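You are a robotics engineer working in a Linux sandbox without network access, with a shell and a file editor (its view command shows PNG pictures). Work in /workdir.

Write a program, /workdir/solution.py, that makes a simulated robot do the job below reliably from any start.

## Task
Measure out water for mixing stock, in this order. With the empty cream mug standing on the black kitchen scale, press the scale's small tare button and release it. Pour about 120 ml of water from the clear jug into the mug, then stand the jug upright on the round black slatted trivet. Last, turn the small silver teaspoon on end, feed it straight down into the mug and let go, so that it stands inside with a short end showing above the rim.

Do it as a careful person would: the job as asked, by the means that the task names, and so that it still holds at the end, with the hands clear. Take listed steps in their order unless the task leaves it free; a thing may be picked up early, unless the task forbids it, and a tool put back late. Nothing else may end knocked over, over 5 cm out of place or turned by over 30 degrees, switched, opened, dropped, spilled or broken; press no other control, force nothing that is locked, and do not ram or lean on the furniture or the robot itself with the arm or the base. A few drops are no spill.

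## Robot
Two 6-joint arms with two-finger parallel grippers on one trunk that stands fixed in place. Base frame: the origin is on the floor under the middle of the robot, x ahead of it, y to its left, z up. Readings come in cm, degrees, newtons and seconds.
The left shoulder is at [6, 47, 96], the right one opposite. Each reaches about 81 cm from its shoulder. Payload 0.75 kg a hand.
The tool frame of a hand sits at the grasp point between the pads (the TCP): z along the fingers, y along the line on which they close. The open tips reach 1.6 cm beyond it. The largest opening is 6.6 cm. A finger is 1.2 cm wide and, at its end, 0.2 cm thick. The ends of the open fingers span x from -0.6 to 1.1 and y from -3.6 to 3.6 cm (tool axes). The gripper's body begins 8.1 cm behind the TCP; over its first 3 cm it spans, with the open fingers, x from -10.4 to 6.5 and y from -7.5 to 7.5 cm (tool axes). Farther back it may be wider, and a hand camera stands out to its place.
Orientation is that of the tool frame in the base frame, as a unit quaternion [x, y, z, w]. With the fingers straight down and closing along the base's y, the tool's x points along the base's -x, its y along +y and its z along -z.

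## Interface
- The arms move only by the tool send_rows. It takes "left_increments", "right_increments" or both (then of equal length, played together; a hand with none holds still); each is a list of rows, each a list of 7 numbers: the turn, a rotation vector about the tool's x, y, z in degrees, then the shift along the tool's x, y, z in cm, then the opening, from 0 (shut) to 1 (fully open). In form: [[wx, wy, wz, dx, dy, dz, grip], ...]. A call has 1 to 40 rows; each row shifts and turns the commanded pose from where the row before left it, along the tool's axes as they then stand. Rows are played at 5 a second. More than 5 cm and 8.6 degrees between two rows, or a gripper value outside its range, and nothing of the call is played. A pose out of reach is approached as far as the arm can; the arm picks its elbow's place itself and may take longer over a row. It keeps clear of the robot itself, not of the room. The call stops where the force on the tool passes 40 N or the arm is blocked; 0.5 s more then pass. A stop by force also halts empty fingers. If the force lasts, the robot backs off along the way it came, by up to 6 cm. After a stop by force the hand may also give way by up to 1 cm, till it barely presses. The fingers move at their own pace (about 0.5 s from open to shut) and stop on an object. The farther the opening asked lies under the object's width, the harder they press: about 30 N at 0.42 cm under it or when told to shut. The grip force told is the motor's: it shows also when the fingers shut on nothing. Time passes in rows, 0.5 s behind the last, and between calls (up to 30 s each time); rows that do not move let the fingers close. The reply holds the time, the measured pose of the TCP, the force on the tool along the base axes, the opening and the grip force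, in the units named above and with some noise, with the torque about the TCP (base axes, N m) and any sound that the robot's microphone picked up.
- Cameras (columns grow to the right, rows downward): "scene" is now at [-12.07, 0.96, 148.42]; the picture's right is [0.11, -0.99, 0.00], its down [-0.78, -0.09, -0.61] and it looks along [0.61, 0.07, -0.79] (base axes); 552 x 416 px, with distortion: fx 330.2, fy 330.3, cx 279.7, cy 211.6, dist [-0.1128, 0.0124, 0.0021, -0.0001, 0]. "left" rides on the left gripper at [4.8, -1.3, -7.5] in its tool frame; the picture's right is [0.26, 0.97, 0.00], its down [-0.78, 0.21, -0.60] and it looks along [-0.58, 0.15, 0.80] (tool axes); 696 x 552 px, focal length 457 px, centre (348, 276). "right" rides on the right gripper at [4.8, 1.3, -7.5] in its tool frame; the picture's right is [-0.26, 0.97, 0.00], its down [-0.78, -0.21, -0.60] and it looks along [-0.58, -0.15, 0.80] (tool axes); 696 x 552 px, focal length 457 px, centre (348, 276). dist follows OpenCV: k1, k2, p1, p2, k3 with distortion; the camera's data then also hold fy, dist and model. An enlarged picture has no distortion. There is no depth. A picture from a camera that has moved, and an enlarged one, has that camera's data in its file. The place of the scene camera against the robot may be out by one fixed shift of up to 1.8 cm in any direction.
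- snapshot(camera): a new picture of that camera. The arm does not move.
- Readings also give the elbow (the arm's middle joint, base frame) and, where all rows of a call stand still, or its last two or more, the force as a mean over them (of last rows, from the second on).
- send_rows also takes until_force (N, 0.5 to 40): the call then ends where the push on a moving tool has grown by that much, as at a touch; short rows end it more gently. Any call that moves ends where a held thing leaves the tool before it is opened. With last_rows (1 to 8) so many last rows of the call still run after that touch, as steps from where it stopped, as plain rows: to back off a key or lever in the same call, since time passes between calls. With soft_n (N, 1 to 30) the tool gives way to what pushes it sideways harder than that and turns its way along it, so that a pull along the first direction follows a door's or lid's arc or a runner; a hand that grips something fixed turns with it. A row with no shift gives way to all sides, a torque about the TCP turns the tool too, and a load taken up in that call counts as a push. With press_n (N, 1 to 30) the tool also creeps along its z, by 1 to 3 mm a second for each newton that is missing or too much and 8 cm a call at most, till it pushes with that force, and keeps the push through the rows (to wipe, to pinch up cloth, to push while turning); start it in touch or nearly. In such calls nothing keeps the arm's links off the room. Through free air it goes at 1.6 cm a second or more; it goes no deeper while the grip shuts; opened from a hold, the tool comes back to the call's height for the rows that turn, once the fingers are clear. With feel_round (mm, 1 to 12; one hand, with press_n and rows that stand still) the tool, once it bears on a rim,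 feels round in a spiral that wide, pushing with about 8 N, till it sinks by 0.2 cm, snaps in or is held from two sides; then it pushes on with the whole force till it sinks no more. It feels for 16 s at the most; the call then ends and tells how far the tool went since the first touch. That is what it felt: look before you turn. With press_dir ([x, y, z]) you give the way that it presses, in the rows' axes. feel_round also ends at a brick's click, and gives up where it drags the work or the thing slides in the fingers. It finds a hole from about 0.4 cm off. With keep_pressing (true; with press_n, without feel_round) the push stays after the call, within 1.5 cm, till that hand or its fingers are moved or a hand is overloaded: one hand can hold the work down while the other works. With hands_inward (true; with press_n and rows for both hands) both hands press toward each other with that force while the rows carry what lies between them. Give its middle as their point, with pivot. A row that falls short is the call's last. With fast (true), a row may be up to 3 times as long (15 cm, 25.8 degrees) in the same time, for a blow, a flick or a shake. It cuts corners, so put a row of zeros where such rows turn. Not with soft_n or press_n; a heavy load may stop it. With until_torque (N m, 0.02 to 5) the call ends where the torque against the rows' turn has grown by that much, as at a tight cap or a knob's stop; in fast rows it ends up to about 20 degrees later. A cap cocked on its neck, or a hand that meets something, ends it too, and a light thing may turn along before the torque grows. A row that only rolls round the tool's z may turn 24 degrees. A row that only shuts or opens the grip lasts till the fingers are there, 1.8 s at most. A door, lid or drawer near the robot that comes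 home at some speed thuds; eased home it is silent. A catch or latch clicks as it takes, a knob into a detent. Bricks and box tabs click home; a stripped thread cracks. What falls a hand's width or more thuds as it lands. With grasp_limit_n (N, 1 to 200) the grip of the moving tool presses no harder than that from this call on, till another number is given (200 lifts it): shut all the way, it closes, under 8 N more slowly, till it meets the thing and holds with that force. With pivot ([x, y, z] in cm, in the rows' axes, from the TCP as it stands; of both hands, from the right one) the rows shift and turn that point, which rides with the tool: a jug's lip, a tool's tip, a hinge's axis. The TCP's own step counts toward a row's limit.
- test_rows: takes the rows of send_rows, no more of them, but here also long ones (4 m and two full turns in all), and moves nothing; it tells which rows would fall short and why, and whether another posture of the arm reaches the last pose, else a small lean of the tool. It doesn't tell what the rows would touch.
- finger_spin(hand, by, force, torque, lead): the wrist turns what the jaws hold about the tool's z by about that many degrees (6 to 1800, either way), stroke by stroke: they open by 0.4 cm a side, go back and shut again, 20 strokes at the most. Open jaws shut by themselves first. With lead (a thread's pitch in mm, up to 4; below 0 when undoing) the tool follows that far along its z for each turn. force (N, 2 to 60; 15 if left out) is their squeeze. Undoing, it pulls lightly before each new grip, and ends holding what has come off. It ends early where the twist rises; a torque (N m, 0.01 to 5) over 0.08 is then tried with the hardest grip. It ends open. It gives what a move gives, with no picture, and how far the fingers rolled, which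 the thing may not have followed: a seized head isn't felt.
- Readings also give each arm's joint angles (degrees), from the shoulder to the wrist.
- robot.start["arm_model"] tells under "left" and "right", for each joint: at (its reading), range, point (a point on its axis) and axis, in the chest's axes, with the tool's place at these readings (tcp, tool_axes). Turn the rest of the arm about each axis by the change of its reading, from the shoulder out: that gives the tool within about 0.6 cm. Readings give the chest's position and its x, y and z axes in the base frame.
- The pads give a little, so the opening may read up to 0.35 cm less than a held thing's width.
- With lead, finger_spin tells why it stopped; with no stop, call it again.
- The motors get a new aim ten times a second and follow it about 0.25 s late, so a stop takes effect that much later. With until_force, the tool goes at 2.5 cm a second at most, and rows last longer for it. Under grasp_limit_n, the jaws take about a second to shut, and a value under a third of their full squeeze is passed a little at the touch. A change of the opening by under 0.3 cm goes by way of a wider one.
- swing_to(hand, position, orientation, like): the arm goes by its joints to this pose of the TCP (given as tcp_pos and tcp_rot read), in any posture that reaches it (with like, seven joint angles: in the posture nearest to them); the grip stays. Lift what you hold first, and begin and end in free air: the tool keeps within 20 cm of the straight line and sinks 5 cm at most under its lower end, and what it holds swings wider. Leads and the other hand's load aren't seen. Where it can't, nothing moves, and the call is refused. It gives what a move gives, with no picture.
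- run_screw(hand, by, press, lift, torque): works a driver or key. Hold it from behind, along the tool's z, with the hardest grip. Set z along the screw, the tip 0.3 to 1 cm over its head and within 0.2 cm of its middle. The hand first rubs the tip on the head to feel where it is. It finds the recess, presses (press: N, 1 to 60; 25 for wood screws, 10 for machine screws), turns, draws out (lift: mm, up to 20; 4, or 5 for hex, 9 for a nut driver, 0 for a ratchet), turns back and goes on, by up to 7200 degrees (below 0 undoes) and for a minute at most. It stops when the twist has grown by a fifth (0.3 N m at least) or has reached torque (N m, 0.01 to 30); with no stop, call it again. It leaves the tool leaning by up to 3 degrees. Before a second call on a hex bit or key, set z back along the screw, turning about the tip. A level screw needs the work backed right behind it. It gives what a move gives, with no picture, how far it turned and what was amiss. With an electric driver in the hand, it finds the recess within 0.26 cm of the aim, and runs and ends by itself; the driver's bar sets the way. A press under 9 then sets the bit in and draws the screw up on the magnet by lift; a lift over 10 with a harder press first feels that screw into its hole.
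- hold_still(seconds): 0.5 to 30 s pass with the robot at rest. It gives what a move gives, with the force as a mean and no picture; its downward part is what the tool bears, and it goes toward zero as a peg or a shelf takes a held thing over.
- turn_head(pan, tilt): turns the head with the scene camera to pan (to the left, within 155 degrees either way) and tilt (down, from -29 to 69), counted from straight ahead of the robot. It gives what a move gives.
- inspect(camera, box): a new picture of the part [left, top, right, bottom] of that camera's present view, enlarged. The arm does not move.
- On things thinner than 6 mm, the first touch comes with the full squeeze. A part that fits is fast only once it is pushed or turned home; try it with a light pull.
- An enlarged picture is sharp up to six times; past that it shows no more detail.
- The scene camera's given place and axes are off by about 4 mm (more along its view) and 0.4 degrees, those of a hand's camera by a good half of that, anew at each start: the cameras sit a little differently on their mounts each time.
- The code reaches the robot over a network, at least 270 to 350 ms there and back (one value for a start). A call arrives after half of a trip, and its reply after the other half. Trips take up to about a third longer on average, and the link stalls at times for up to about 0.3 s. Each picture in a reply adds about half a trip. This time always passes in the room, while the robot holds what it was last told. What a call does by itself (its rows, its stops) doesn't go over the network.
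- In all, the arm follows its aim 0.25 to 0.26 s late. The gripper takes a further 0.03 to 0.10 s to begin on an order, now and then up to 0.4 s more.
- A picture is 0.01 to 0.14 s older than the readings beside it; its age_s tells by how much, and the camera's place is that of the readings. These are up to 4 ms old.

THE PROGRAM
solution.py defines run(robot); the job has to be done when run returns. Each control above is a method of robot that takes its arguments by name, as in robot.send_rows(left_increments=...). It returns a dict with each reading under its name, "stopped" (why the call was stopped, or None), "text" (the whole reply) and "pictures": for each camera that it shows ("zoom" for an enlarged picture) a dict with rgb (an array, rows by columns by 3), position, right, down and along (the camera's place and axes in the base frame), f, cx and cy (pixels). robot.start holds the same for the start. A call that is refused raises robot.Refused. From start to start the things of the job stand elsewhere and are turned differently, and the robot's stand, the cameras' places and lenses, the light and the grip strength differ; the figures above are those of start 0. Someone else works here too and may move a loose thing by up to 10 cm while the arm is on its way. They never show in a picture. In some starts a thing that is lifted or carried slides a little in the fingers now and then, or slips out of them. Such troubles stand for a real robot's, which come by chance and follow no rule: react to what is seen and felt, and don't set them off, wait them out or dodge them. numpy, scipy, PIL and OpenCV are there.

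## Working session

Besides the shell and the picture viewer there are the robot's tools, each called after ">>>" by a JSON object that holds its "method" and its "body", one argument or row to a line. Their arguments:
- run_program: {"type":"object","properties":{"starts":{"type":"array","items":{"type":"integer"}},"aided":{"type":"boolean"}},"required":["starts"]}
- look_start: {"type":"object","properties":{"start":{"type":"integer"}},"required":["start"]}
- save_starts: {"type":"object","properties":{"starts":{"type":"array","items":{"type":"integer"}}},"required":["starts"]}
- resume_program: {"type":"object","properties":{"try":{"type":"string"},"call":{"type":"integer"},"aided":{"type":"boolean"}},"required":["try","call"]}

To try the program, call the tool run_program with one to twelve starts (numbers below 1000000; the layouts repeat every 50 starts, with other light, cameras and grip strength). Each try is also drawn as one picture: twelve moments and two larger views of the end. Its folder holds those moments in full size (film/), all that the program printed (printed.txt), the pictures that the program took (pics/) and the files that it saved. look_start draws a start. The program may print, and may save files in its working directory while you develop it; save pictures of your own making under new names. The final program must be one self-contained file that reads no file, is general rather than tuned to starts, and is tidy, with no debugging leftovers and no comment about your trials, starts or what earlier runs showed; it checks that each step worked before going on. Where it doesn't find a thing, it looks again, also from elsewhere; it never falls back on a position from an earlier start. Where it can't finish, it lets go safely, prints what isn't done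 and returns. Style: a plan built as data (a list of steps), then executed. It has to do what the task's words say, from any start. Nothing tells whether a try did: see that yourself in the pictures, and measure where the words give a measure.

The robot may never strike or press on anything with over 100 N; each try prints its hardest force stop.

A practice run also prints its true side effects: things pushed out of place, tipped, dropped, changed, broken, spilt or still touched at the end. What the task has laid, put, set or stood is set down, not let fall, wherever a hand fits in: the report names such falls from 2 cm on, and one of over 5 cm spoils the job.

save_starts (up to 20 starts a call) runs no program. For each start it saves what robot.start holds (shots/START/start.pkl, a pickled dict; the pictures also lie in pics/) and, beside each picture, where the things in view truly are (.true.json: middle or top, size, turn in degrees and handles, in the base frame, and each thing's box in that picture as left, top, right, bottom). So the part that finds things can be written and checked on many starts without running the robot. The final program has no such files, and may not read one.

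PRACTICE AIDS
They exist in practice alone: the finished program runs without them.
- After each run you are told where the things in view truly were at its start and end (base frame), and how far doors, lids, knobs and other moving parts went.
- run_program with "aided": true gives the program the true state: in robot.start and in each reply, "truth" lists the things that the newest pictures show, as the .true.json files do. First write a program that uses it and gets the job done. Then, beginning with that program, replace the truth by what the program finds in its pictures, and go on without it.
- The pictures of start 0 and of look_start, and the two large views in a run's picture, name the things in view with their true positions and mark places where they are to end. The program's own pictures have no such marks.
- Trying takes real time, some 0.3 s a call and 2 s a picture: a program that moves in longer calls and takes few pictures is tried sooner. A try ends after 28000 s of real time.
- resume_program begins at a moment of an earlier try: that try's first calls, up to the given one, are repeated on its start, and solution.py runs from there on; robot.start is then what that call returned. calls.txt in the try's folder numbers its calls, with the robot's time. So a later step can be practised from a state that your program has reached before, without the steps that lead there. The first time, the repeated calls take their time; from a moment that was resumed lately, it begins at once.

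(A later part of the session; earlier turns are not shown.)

```bash
cd /workdir && cat src/20_view.py src/30_shapes.py
```

```text
# ---------------------------------------------------------------- pictures

COLOUR_PLANES = np.float32([[0.33, -0.75, 0.9], [0.33, -0.75, -0.9], [0.33, 1.5, 0.0]])


class View:
    """A picture with its camera; hulls are the robot's parts that may hide things in it."""

    def __init__(self, picture, hulls=()):
        self.rgb = np.asarray(picture["rgb"])
        self.size = np.array(self.rgb.shape[1::-1])
        self.eye = np.asarray(picture["position"], float)
        self.axes = np.array([picture["right"], picture["down"], picture["along"]], float)
        self.focal = np.array([picture["f"], picture.get("fy", picture["f"])])
        self.centre = np.array([picture["cx"], picture["cy"]]) - 0.5
        self.dist = picture.get("dist")
        self.hulls = hulls
        self.fields = {}

    def project(self, points):
        local = (np.asarray(points, float) - self.eye) @ self.axes.T
        flat = local[..., :2] / np.maximum(local[..., 2:], 0.5)
        if self.dist is not None:
            square = np.minimum((flat**2).sum(-1, keepdims=True), 2.5)
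            flat = flat * (1 + self.dist[0] * square + self.dist[1] * square**2)
        return flat * self.focal + self.centre

    def on_level(self, pixels, height):
        """Where the rays through these pixels of an undistorted picture meet a level plane."""
        flat = (np.asarray(pixels, float) - self.centre) / self.focal
        rays = flat @ self.axes[:2] + self.axes[2]
        return self.eye + rays * (height - self.eye[2]) / rays[..., 2:]

    def pixels_per_cm(self, point):
        return self.focal[0] / max((np.asarray(point) - self.eye) @ self.axes[2], 1.0)

    @staticmethod
    def sample(image, pixels):
        grid = np.clip(pixels, -1e4, 1e4).astype(np.float32)
        return cv2.remap(image, grid[..., 0], grid[..., 1], cv2.INTER_LINEAR)

    def flattened(self, frame, length, width, cell):
        """The frame's xy plane as seen from above: rows run along its x and columns along its y."""
        rows, columns = np.meshgrid(np.arange(cell - length, length, 2 * cell) / 2,
                                    np.arange(cell - width, width, 2 * cell) / 2, indexing="ij")
        points = carry(frame, np.dstack([rows, columns, 0 * rows]))
        return self.sample(self.rgb, self.project(points)).astype(np.float32), points

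    @cached_property
    def open_part(self):
        """1 where the picture is neither its border nor covered by the robot."""
        mask = np.zeros(self.rgb.shape[:2], np.uint8)
        mask[3:-3, 3:-3] = 1
        for hull in self.hulls:
            ahead = hull[(hull - self.eye) @ self.axes[2] > 1.0]
            if len(ahead) > 3:
                corners = cv2.convexHull(np.clip(self.project(ahead), -1e4, 1e4).astype(np.int32))
                cv2.fillConvexPoly(mask, corners, 0)
        return cv2.erode(mask, np.ones((9, 9), np.uint8)).astype(np.float32)

    @cached_property
    def edges(self):
        """Thin edges as doubled-angle vectors; faint and strong edges come out nearly equally long."""
        planes = cv2.GaussianBlur(self.rgb.astype(np.float32), (0, 0), 1.0) @ COLOUR_PLANES
        across = cv2.Sobel(planes, cv2.CV_32F, 1, 0, scale=0.125)
        down = cv2.Sobel(planes, cv2.CV_32F, 0, 1, scale=0.125)
        doubled = np.dstack([(across**2 - down**2).sum(2), 2 * (across * down).sum(2)])
        power = np.hypot(doubled[..., 0], doubled[..., 1])
        angle = np.arctan2(doubled[..., 1], doubled[..., 0]) / 2
        grid = np.dstack(np.meshgrid(np.arange(self.size[0]), np.arange(self.size[1])))
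        normal = np.dstack([np.cos(angle), np.sin(angle)])
        crest = (power >= self.sample(power, grid + normal)) & (power > self.sample(power, grid - normal))
        floor = 4 * np.median(power) + 0.5
        return (doubled * (crest * self.open_part / (power + floor))[..., None]).astype(np.float32)

    def agreement(self, pixels, normals, blur):
        """About 1 where an edge with that normal lies within blur pixels, 0 or less where none does."""
        if blur not in self.fields:
            self.fields[blur] = cv2.GaussianBlur(self.edges, (0, 0), blur) * np.float32(2.5 * blur)
        field = self.sample(self.fields[blur], pixels)
        cosine, sine = normals[..., 0], normals[..., 1]
        along = field[..., 0] * (cosine**2 - sine**2) + field[..., 1] * 2 * cosine * sine
        askew = field[..., 1] * (cosine**2 - sine**2) - field[..., 0] * 2 * cosine * sine
        return np.clip(along - 0.7 * np.abs(askew), -0.15, 1.0)

    def trace(self, points, tangents):
        """Pixels and picture normals of points on curves."""
        pixels = self.project(points)
        along = unit(self.project(points + 0.05 * tangents) - pixels)
        return pixels, along[..., ::-1] * [1, -1]


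def scan(view, outline, frames, blur, thin=1):
    """How well an outline, as it looks in the first frame, matches the picture in each of the frames."""
    points, tangents = (part[::thin] for part in outline(carry(inverse(frames[0]), view.eye)))
    scores = []
    for first in range(0, len(frames), 2000):
        turns, places = frames[first:first + 2000, :3, :3], frames[first:first + 2000, None, :3, 3]
        pixels, normals = view.trace(points @ turns.swapaxes(1, 2) + places, tangents @ turns.swapaxes(1, 2))
        seen = view.sample(view.open_part, pixels).sum(1)
        scores.append(view.agreement(pixels, normals, blur).sum(1) / np.maximum(seen, 0.4 * len(points)))
    return np.concatenate(scores)


def displaced(frame, pivot, changes):
    """The frame after each change: a turn about the pivot in degrees, then a shift, in base axes."""
    changes = np.atleast_2d(changes)
    moves = np.tile(np.eye(4), (len(changes), 1, 1))
    moves[:, :3, :3] = Rotation.from_rotvec(changes[:, :3], degrees=True).as_matrix()
    moves[:, :3, 3] = pivot - moves[:, :3, :3] @ pivot + changes[:, 3:]
    return moves @ frame


def refine(view, outline, guess, pivot, spread, change, reach):
    """Pulls the outline onto the nearest edges, held to the guess by its spread; gives the change."""
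    for window in np.geomspace(max(reach, 1.5), 1.5, 9):
        frame = displaced(guess, pivot, change)[0]
        points, tangents = outline(carry(inverse(frame), view.eye))
        points = carry(frame, points)
        pixels, normals = view.trace(points, tangents @ frame[:3, :3].T)
        steps = np.arange(-int(2.5 * window) - 1, int(2.5 * window) + 2)
        match = view.agreement(pixels[:, None] + steps[:, None] * normals[:, None], normals[:, None], 0.8)
        votes = np.maximum(match, 0)**2 * np.exp(-0.5 * (steps / window)**2)
        total = votes.sum(1) + 1e-6
        offsets = votes @ steps / total
        scatter = votes @ steps**2 / total - offsets**2
        weights = total / (total + 0.5) / (scatter + 0.3 * window**2 + 0.3 * offsets**2) / 6
        nudges = displaced(np.eye(4), pivot + change[3:], np.diag(0.01 * spread))
        slopes = np.array([((view.project(carry(nudge, points)) - pixels) * normals).sum(1) * 100
                           for nudge in nudges])
        held = change / np.maximum(spread, 1e-9)
        change = change + spread * np.linalg.solve((slopes * weights) @ slopes.T + np.eye(6),
                                                   (slopes * weights) @ offsets - held)
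    return change


def locate(view, outline, guess, spread, pivot=None):
    """The best fitting frame near the guess and its match; spread holds three angles and three lengths."""
    spread = np.asarray(spread, float)
    pivot = place(guess) if pivot is None else pivot
    random, seeds, fits = np.random.default_rng(0), np.zeros((1, 6)), []
    blur = float(np.clip(0.4 * view.pixels_per_cm(place(guess)), 4, 12))
    for width in (1.2, 0.45, 0.2):
        scaled = random.choice(seeds, 3000) + width * random.normal(size=(3000, 6)) * (spread > 0)
        scores = scan(view, outline, displaced(guess, pivot, scaled * spread), round(blur), thin=2)
        seeds = scaled[np.argsort(0.003 * (scaled**2).sum(1) - scores)[:80]]
        for seed in seeds[:4]:
            change = refine(view, outline, guess, pivot, spread, seed * spread, 1.5 * blur)
            frames = displaced(guess, pivot, change)
            match = scan(view, outline, frames, 1.5)[0]
            fits.append((match - 0.003 * ((change / np.maximum(spread, 1e-9))**2).sum(), frames[0], match))
        blur /= 1.5
    return max(fits, key=lambda fit: fit[0])[1:]
# ---------------------------------------------------------------- shapes of the things
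# An outline takes the eye's place in the thing's own frame and gives points and tangents of its edges.

TABLE = 85.0
JUG_RIM, JUG_FOOT, JUG_HEIGHT, JUG_SPOUT = 6.0, 5.0, 14.5, 1.15
JUG_LIP = np.array([-JUG_RIM - JUG_SPOUT, 0, JUG_HEIGHT])
JUG_HANDLE = np.array([[6.2, 13.45, 0.5, 1.0], [7.0, 13.45, 0.5, 1.0], [7.8, 13.45, 0.5, 1.0], [8.6, 13.3, 0.52, 1.05],
                       [9.3, 12.8, 0.55, 1.1], [9.65, 12.0, 0.55, 1.1], [9.7, 11.0, 0.55, 1.1],
                       [9.55, 8.0, 0.55, 1.1], [9.4, 5.0, 0.5, 1.0], [9.3, 3.0, 0.45, 0.85]])
MUG_RADIUS, MUG_BORE, MUG_HEIGHT, MUG_FLOOR = 3.9, 3.45, 9.5, 0.7
SCALE_HEIGHT, SCALE_LENGTH, SCALE_WIDTH = 1.8, 22.0, 17.0
MUG_ON_SCALE = shift(1.8, 0, SCALE_HEIGHT)
DISPLAY = shift(-8.6, 0, SCALE_HEIGHT + 0.05)
DISPLAY_HEIGHT, DISPLAY_WIDTH = 2.4, 6.0
BUTTON = shift(-8.6, -5.5, SCALE_HEIGHT + 0.3)
BUTTON_RADIUS = 0.85
TRIVET_RADIUS, TRIVET_HEIGHT = 9.0, 1.8
SPOON_TIP = np.array([7.0, 0, 1.1])
SPOON_BOWL, SPOON_BOWL_SIZE = np.array([4.7, 0, 1.15]), np.array([2.25, 1.45, 1.0])
SPOON_SHAPE = np.array([[-7.0, 0.1, 0.2], [-6.8, 0.38, 0.2], [-6.2, 0.46, 0.2], [-5.0, 0.44, 0.27], [-3.0, 0.36, 0.55],
                        [-1.0, 0.28, 0.9], [1.0, 0.21, 1.2], [2.35, 0.2, 1.3], [2.6, 0.55, 1.25], [3.0, 1.0, 1.2],
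                        [3.6, 1.33, 1.18], [4.4, 1.45, 1.15], [5.3, 1.33, 1.12], [6.2, 0.98, 1.1], [6.8, 0.5, 1.1],
                        [7.0, 0.1, 1.1]])


def curve(points, spacing):
    """Evenly spaced rows along a chain of rows whose first three columns are a place, with its tangents."""
    points = np.asarray(points, float)
    run = np.concatenate([[0], np.cumsum(np.linalg.norm(np.diff(points[:, :3], axis=0), axis=1))])
    stops = np.linspace(0, run[-1], max(int(run[-1] / spacing), 1) + 1)
    even = np.column_stack([np.interp(stops, run, column) for column in points.T])
    return (even[1:] + even[:-1]) / 2, unit(np.diff(even[:, :3], axis=0))


def ring(radius, height, angles):
    angles = np.radians(angles)
    return np.column_stack([radius * np.cos(angles), radius * np.sin(angles), height + 0 * angles])


def joined(*curves):
    return tuple(np.vstack(parts) for parts in zip(*curves))


FULL_TURN = np.arange(0, 361, 5.0)


def cone_edges(eye, foot, top, height, spacing):
    """The two flanks and the near side of the foot of an upright cone."""
    facing = np.degrees(np.arctan2(eye[1], eye[0]))
    half = np.degrees(np.arccos(np.clip((foot + (top - foot) * eye[2] / height) / np.hypot(*eye[:2]), -0.9, 0.98)))
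    flanks = [curve(np.vstack([ring(foot, 0.3, [angle]), ring(top, height, [angle])]), spacing)
              for angle in (facing - half, facing + half)]
    return joined(*flanks, curve(ring(foot, 0.25, facing + np.linspace(-half, half, 24)), spacing))


def jug_body_outline(eye):
    return joined(curve(ring(JUG_RIM - 0.05, JUG_HEIGHT, FULL_TURN), 0.6),
                  cone_edges(eye, JUG_FOOT, JUG_RIM - 0.05, JUG_HEIGHT - 0.7, 0.6))


def jug_handle_outline(eye):
    out, up, thick, wide = JUG_HANDLE.T
    spine, tangents = curve(np.column_stack([out, 0 * out, up, thick, wide]), 0.4)
    across = np.cross(tangents, [0, 1, 0]) * spine[:, 3:4]
    sideways = np.array([0, 1, 0]) * spine[:, 4:5]
    outward = np.cross(tangents, eye - spine[:, :3])
    share = unit(np.column_stack([(across * outward).sum(1), (sideways * outward).sum(1)]))
    bulge = across * share[:, :1] + sideways * share[:, 1:]
    return joined((spine[:, :3] + bulge, tangents), (spine[:, :3] - bulge, tangents))


def jug_outline(eye):
    radius = JUG_RIM + JUG_SPOUT * np.exp(-((FULL_TURN - 180) / 19)**2)
    return joined(curve(ring(radius, JUG_HEIGHT - 0.05, FULL_TURN), 0.5),
                  cone_edges(eye, JUG_FOOT, JUG_RIM - 0.05, JUG_HEIGHT - 0.7, 0.5), jug_handle_outline(eye))


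def mug_outline(eye):
    return joined(curve(ring(MUG_RADIUS - 0.05, MUG_HEIGHT - 0.1, FULL_TURN), 0.5),
                  curve(ring(MUG_BORE, MUG_HEIGHT - 0.1, FULL_TURN), 0.5),
                  cone_edges(eye, MUG_RADIUS - 0.1, MUG_RADIUS, MUG_HEIGHT - 0.3, 0.5))


def trivet_outline(eye):
    return joined(curve(ring(TRIVET_RADIUS - 0.05, TRIVET_HEIGHT - 0.3, FULL_TURN), 0.6))


def rectangle(frame, length, width, corner, spacing):
    x, y = length / 2, width / 2
    sides = [[(-x, corner - y, 0), (-x, y - corner, 0)], [(x, corner - y, 0), (x, y - corner, 0)],
             [(corner - x, -y, 0), (x - corner, -y, 0)], [(corner - x, y, 0), (x - corner, y, 0)]]
    return joined(*[curve(carry(frame, side), spacing) for side in sides])


def display_outline(eye):
    return rectangle(DISPLAY, DISPLAY_HEIGHT, DISPLAY_WIDTH, 0.1, 0.25)


def scale_outline(eye):
    return joined(display_outline(eye), rectangle(shift(z=SCALE_HEIGHT - 0.3), SCALE_LENGTH, SCALE_WIDTH, 2.0, 0.7))



def button_outline(eye):
    letter = [[(0.36, -0.36, 0), (0.36, 0.36, 0)], [(0.2, 0.09, 0), (-0.4, 0.09, 0)], [(0.2, -0.09, 0), (-0.4, -0.09, 0)]]
    return joined(curve(carry(BUTTON, ring(BUTTON_RADIUS, 0, FULL_TURN)), 0.15),
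                  *[curve(carry(BUTTON, stroke), 0.08) for stroke in letter])


def panel_outline(eye):
    return joined(scale_outline(eye), button_outline(eye))


def scale_and_mug_outline(eye):
    points, tangents = mug_outline(carry(inverse(MUG_ON_SCALE), eye))
    return joined(scale_outline(eye), (carry(MUG_ON_SCALE, points), tangents))


def spoon_outline(eye):
    """Both sides of handle and bowl, and the bowl's belly where it shows beyond the rim."""
    towards = unit((eye - SPOON_BOWL) / SPOON_BOWL_SIZE)
    across = unit(np.cross(towards, [0, 0, 1]))
    below = np.cross(towards, across)
    belly = ring(1, 0, np.arange(10, 171, 10.0))[:, :2] @ [across, below] * SPOON_BOWL_SIZE + SPOON_BOWL
    return joined(curve(SPOON_SHAPE, 0.3), curve(SPOON_SHAPE * [1, -1, 1], 0.3), curve(belly, 0.4))
```

```bash
cd /workdir && cat src/60_find.py dev/tail.py build.sh dev/L.py dev/mf.py; ls runs; ls runs/010_start1
```

```text
# ---------------------------------------------------------------- finding the things

SPOON_AREA = np.array([38.0, 24.0, TABLE + 0.8])
GLYPHS = {
    "0": "158851 495584 781077 870078 870069 870078 781077 495495 168961",
    "1": "047700 688800 517800 007800 007810 007810 007810 337833 788888",
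    "2": "168861 695596 550088 000396 003882 038720 387100 795444 888888",
    "3": "168861 685586 440087 002485 007861 002387 440068 784488 278872",
    "4": "001771 005881 028681 065581 371581 752582 888888 111582 000471",
    "5": "578884 683332 671100 686761 785685 110178 320078 783585 278861",
    "6": "048861 396586 781021 874651 886696 881079 781069 495387 168972",
    "7": "788888 455488 000393 001870 004930 018700 039500 059300 058200",
    "8": "268861 683485 871186 484583 288871 771286 860078 782387 279972",
    "9": "167750 684584 870187 870178 685588 167678 121187 684594 278850",
    "g": "278667 693398 870078 870078 781188 398788 033278 483386 158851",
}


def read_glyph(ink):
    if ink.shape[0] < 12:
        return "-"
    cells = cv2.resize(ink, (6, 9), interpolation=cv2.INTER_AREA).ravel()
    likeness, name = max((np.corrcoef(cells, [int(c) for c in shades.replace(" ", "")])[0, 1], name)
                         for name, shades in GLYPHS.items())
    return name if likeness > 0.8 else "?"


def read_display(view, scale):
    """The grams that the scale shows, or None where the display is hidden or unreadable."""
    grey = view.flattened(scale @ DISPLAY @ turn_z(180), DISPLAY_HEIGHT - 0.2, DISPLAY_WIDTH - 0.3, 0.04)[0].mean(2)
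    paper = cv2.morphologyEx(grey, cv2.MORPH_CLOSE, np.ones((21, 21))) + 1
    if paper.min() < 0.5 * np.median(paper):
        return None
    ink = 1 - grey / paper
    ink = np.clip(ink / np.percentile(ink, 97), 0, 1)
    blobs = cv2.connectedComponentsWithStats((ink > 0.5).astype(np.uint8))[2][1:]
    text = "".join(read_glyph(ink[y:y + h, x:x + w]) for x, y, w, h, area in sorted(map(tuple, blobs)) if area > 40)
    return int(text[:-1]) if re.fullmatch(r"-?\d+g", text) else None


def peaks(scores, spots, count=5):
    """The indices of the highest scores whose spots lie well apart."""
    found = []
    for _ in range(count):
        found.append(int(np.argmax(scores)))
        scores = np.where(np.linalg.norm(spots - spots[found[-1]], axis=1) < 5, -np.inf, scores)
    return found


def outline_guesses(view, outline, yaws=None):
    """Places on the worktop where an outline matches; without yaws the thing is round."""
    spots = np.array(list(product(np.arange(16.0, 80), np.arange(-50.0, 40), [TABLE])))
    spots = spots[np.argsort(np.linalg.norm(spots - spots.mean(0), axis=1))]
    if yaws is None:
        angles = np.degrees(np.arctan2(spots[:, 1] - view.eye[1], spots[:, 0] - view.eye[0]))
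    else:
        spots, angles = np.repeat(spots, len(yaws), axis=0), np.tile(yaws, len(spots))
    frames = displaced(np.eye(4), np.zeros(3), np.column_stack([np.outer(angles, [0, 0, 1]), spots]))
    return frames[peaks(scan(view, outline, frames, 2, thin=2), spots)]


def spoon_guesses(view, grain=0.25):
    """Places where something of the spoon's shape stands out from bare worktop around it."""
    picture, points = view.flattened(shift(*SPOON_AREA), 56, 80, grain)
    ground = cv2.medianBlur(picture.astype(np.uint8), 29).astype(np.float32)
    odd = np.minimum(4 * np.linalg.norm(picture - ground, axis=2) / (np.linalg.norm(ground, axis=2) + 60), 1)
    grey = picture.mean(2)
    bare = (1 - odd) * np.clip(3.5 * grey / (np.percentile(grey, 75) + 1) - 1.5, 0, 1)
    rows, columns = np.mgrid[-9:9.01:grain, -9:9.01:grain]
    yaws, scores = np.arange(0, 360, 7.5), []
    for yaw in np.radians(yaws):
        along, aside = rows * np.cos(yaw) + columns * np.sin(yaw), columns * np.cos(yaw) - rows * np.sin(yaw)
        gap = np.abs(aside) - np.interp(along, *SPOON_SHAPE.T[:2]) + np.maximum(np.abs(along) - SPOON_TIP[0], 0)
        parts = [(odd, (gap < 0.15) & (along < 2)), (odd, (gap < 0.15) & (along >= 2)), (bare, abs(gap - 1.6) < 0.6)]
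        handle, bowl, around = (cv2.filter2D(image, -1, part / part.sum()) for image, part in parts)
        scores.append((handle * bowl * around**2).ravel())
    spots, scores = points.reshape(-1, 3), np.array(scores)
    return [shift(*spots[k, :2], TABLE) @ turn_z(yaws[scores[:, k].argmax()]) for k in peaks(scores.max(0), spots, 7)]


def fit_jug(view, guess):
    """Fits the round body first and then looks for the side that the handle is on."""
    body = locate(view, jug_body_outline, guess, (0, 0, 0, 1.2, 1.2, 0))[0]
    turned = [body @ turn_z(yaw) for yaw in range(0, 360, 3)]
    best = max(turned, key=lambda frame: scan(view, jug_outline, frame[None], 2)[0])
    return locate(view, jug_outline, best, (0, 0, 2, 0.4, 0.4, 0))


def fitter(outline, *spread):
    return lambda view, guess: locate(view, outline, guess, spread)


Thing = namedtuple("Thing", "name middle radius guesses fit least_match")
SCALE = Thing("scale", 3, 13, lambda cell: outline_guesses(cell.wide, scale_and_mug_outline, [0, -8, 8, -16, 16]),
              fitter(panel_outline, 0, 0, 4, 1.2, 1.2, 1.5), 0.5)
MUG = Thing("mug", 5, 10, None, fitter(mug_outline, 0, 0, 0, 1.5, 1.5, 0), 0.35)
JUG = Thing("jug", 7, 14, lambda cell: outline_guesses(cell.wide, jug_body_outline), fit_jug, 0.35)
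TRIVET = Thing("trivet", 1, 12, lambda cell: outline_guesses(cell.wide, trivet_outline),
               fitter(trivet_outline, 0, 0, 0, 1.5, 1.5, 0), 0.4)
SPOON = Thing("teaspoon", 1, 9, lambda cell: spoon_guesses(cell.zoom(SPOON_AREA, 32)),
              fitter(spoon_outline, 0, 0, 5, 1, 1, 0), 0.48)


def confirm(cell, thing, guess):
    """The thing's frame, if an enlarged picture shows it near the guess."""
    frame, match = thing.fit(cell.zoom(place(guess) + [0, 0, thing.middle], thing.radius), guess)
    return frame if match > thing.least_match else None


def find(cell, thing, *likely):
    """Looks at the likely places first, then all over the worktop and with the head turned other ways."""
    def guesses():
        yield from (guess for guess in likely if guess is not None)
        for pose in HEAD_POSES:
            cell.overview(*pose)
            yield from thing.guesses(cell)

    for guess in guesses():
        frame = confirm(cell, thing, guess)
        if frame is not None:
            return frame
    raise Trouble(f"the {thing.name} was not found")


def sight(cell, arm, outline, guess, point, least_match, doubt=1.0):
    """A thing's frame as the hand's camera sees it, which makes up for the error in the hand's readings."""
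    spread = doubt * np.array([2.5, 2.5, 3.5, 1.3, 1.3, 0.8])
    frame, match = locate(cell.hand_view(arm), outline, guess, spread, carry(guess, point))
    if match < least_match:
        raise Trouble("the hand's camera does not show the thing where it was")
    return frame

# ================= development only
import pickle as _pk, time as _time, traceback as _tb
np.set_printoptions(precision=1, suppress=True, linewidth=200)
_T={}; _log=open('log.txt','w'); _fits=[]; _state={'cell':None,'n':0}
def _p(*a):
    c=_state['cell']; print(f"[{_state['n']:3d} {c.readings['time_s'] if c else 0:5.1f}]",*a,file=_log,flush=True)
def _note(r):
    for t in r.get('truth') or []:
        if 'centre' in t: _T[t['name']]=t
def _tr(n):
    t=_T.get(n)
    return '' if not t else f"{n}:{t['centre']} yaw {t.get('yaw')} tilt {t.get('tilt')} z {t.get('foot_top_z')}"
_call=Cell.call
def _c(self,name,**kw):
    _state['cell']=self
    r=_call(self,name,**kw); _note(r); _state['n']+=1
    if name=='send_rows':
        side='left' if 'left_increments' in kw else 'right'; rows=kw[side+'_increments']
        _p(f"  {side} rows {len(rows)} pos {r[side+'_tcp_pos']} F {r[side+'_ft_force']} w {r[side+'_width']} q {r[side+'_joint angles']}",r['stopped'] or '', 'SOUND '+[l for l in r['text'].split('\n') if 'sound' in l.lower()][0] if 'sound' in r['text'].lower() else '')
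    return r
Cell.call=_c
_locate=locate
def locate(view,outline,guess,spread,pivot=None):
    f,m=_locate(view,outline,guess,spread,pivot)
    pv=place(guess) if pivot is None else pivot; loc=carry(inverse(guess),pv); nm=outline.__name__[:-8]
    key={'jug':'water jug','spoon':'teaspoon','mug':'mug','trivet':'trivet','panel':'kitchen scale'}.get(nm)
    extra=''
    if nm=='jug': extra=f"ctr {carry(f,[1.65,0,7.25])}"
    if nm=='spoon': extra=f"ctr {carry(f,[0,0,0.7])}"
    if nm!='jug_body':
        _p(f"fit#{len(_fits)} {nm} m={m:.2f} at {place(f)} yaw {heading(f):.0f} lean {lean(f):.0f} moved {carry(f,loc)-pv} {turn_between(guess,f)} {extra} | {_tr(key)}")
        im=view.rgb.copy(); pts,_=outline(carry(inverse(f),view.eye))
        for u in view.project(carry(f,pts)): cv2.circle(im,(int(round(u[0]*8)),int(round(u[1]*8))),7,(255,0,0),-1,cv2.LINE_AA,3)
        cv2.imwrite(f'fit{len(_fits):03d}_{nm}.jpg',im[...,::-1])
        _fits.append(dict(nm=nm,jpg=cv2.imencode('.png',view.rgb)[1] if KEEP else None,view={k:v for k,v in view.__dict__.items() if k in('size','eye','axes','focal','centre','dist','hulls')},guess=guess,spread=spread,pivot=pivot,frame=f,match=m,T=dict(_T)))
    return f,m
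KEEP=True
_weigh=Job.weigh
def _w(self):
    g=_weigh(self); _p('weigh',g); return g
Job.weigh=_w
def _wrap(step):
    def act(job):
        _p('=== '+step.title)
        try: step.action(job)
        except Trouble as t: _p('TROUBLE',t); raise
    return step._replace(action=act)
PLAN[:]=[_wrap(s) for s in PLAN]
_run=run
def run(robot):
    _note(robot.start)
    try: _run(robot)
    except Exception: print(_tb.format_exc()[-700:])
    _pk.dump(_fits,open('fits.pkl','wb'))
#!/bin/bash
cd /workdir
python3 - "$@" <<'P'
import glob,sys
parts=[open(f).read().strip('\n') for f in sorted(glob.glob('src/*.py'))]
s='\n\n\n'.join(parts)+'\n'
for extra in sys.argv[1:]: s+=open(extra).read()
open('solution.py','w').write(s); compile(s,'solution.py','exec'); print(len(s.split('\n')),'lines')
P
import glob,sys
sys.path.insert(0,'/workdir/dev')
for _f in sorted(glob.glob('/workdir/src/*.py')): exec(open(_f).read())
from ds import sets,show
import time,pickle,json
np.set_printoptions(precision=2, suppress=True, linewidth=170)
def draw(view,outline,frame,col=(255,0,0),im=None):
    im=view.rgb.copy() if im is None else im
    p,t=outline(carry(inverse(frame),view.eye))
    for u in view.project(carry(frame,p)): cv2.circle(im,(int(round(u[0]*8)),int(round(u[1]*8))),7,col,-1,cv2.LINE_AA,3)
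    return im
def tjug(T): j=T['water jug']; return shift(*j['centre'][:2],j['foot_top_z'][0])@turn_z(j['yaw'])@shift(-1.65)
def tscale(T): return shift(*T['kitchen scale']['centre'][:2],85)
def tmug(T): m=T['mug']; return shift(*m['centre'][:2],86.8)@turn_z(m['yaw'])@shift(-1.85)
def ttriv(T): return shift(*T['trivet']['centre'][:2],85)
def tspoon(T): m=T['teaspoon']; return shift(*m['centre'][:2],85)@turn_z(m['yaw'])
class FakeCell:
    def __init__(s,readings): s.readings=readings
def mkview(e,cam='scene'):
    c=FakeCell(e['readings']); A={k:Arm(c,k) for k in('left','right')}
    if cam=='scene': return View(e['pic'],A['left'].hulls()+A['right'].hulls())
    a=A[cam]; return View(e['pic'],[carry(a.tool,h) for h in finger_hulls(a.width)])
def masked(v): return (v.rgb*(0.6+0.4*v.open_part[...,None])+np.array([100,0,0])*(1-v.open_part[...,None])*0.9).clip(0,255).astype(np.uint8)
import sys,numpy as np,os
sys.path.insert(0,'/workdir/dev')
from mont import mont
from PIL import Image
cols=int(sys.argv[1]); sc=float(sys.argv[2]); fs=sys.argv[3:]
ims=[]
for f in fs:
    i=Image.open(f).convert('RGB')
    if sc!=1: i=i.resize((int(i.width*sc),int(i.height*sc)),Image.LANCZOS)
    ims.append(np.array(i))
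mont(ims,cols,'/tmp/m.png',[f.replace('runs/','').replace('/pics','')[-32:] for f in fs])
003_start0
004_start9
005_start9
006_start9
007_start9
008_start1
008_start10
008_start11
008_start14
008_start20
008_start26
008_start29
008_start31
008_start38
008_start5
008_start7
008_start8
009_start1
009_start7
010_start1
010_start7
calls.txt
film
film.png
fit000_panel.jpg
fit001_mug.jpg
fit002_jug.jpg
fit003_trivet.jpg
fit004_panel.jpg
fit005_panel.jpg
fit006_panel.jpg
fit007_mug.jpg
fit008_jug.jpg
fit009_jug.jpg
fit010_jug.jpg
fit011_jug.jpg
fit012_panel.jpg
fit013_mug.jpg
fit014_mug.jpg
fit015_jug.jpg
fit016_mug.jpg
fit017_jug.jpg
fit018_mug.jpg
fit019_jug.jpg
fit020_trivet.jpg
fit021_jug.jpg
fit022_trivet.jpg
fit023_jug.jpg
fit024_panel.jpg
fit025_mug.jpg
fit026_spoon.jpg
fit027_spoon.jpg
fit028_spoon.jpg
fit029_panel.jpg
fit030_mug.jpg
fit031_spoon.jpg
fit032_spoon.jpg
fit033_spoon.jpg
fit034_panel.jpg
fit035_mug.jpg
fit036_spoon.jpg
fit037_spoon.jpg
fit038_spoon.jpg
fit039_panel.jpg
fit040_mug.jpg
fit041_spoon.jpg
fit042_spoon.jpg
fit043_spoon.jpg
fit044_panel.jpg
fit045_mug.jpg
fit046_spoon.jpg
fit047_spoon.jpg
fit048_spoon.jpg
fits.pkl
log.txt
pics
printed.txt
solution.py
```

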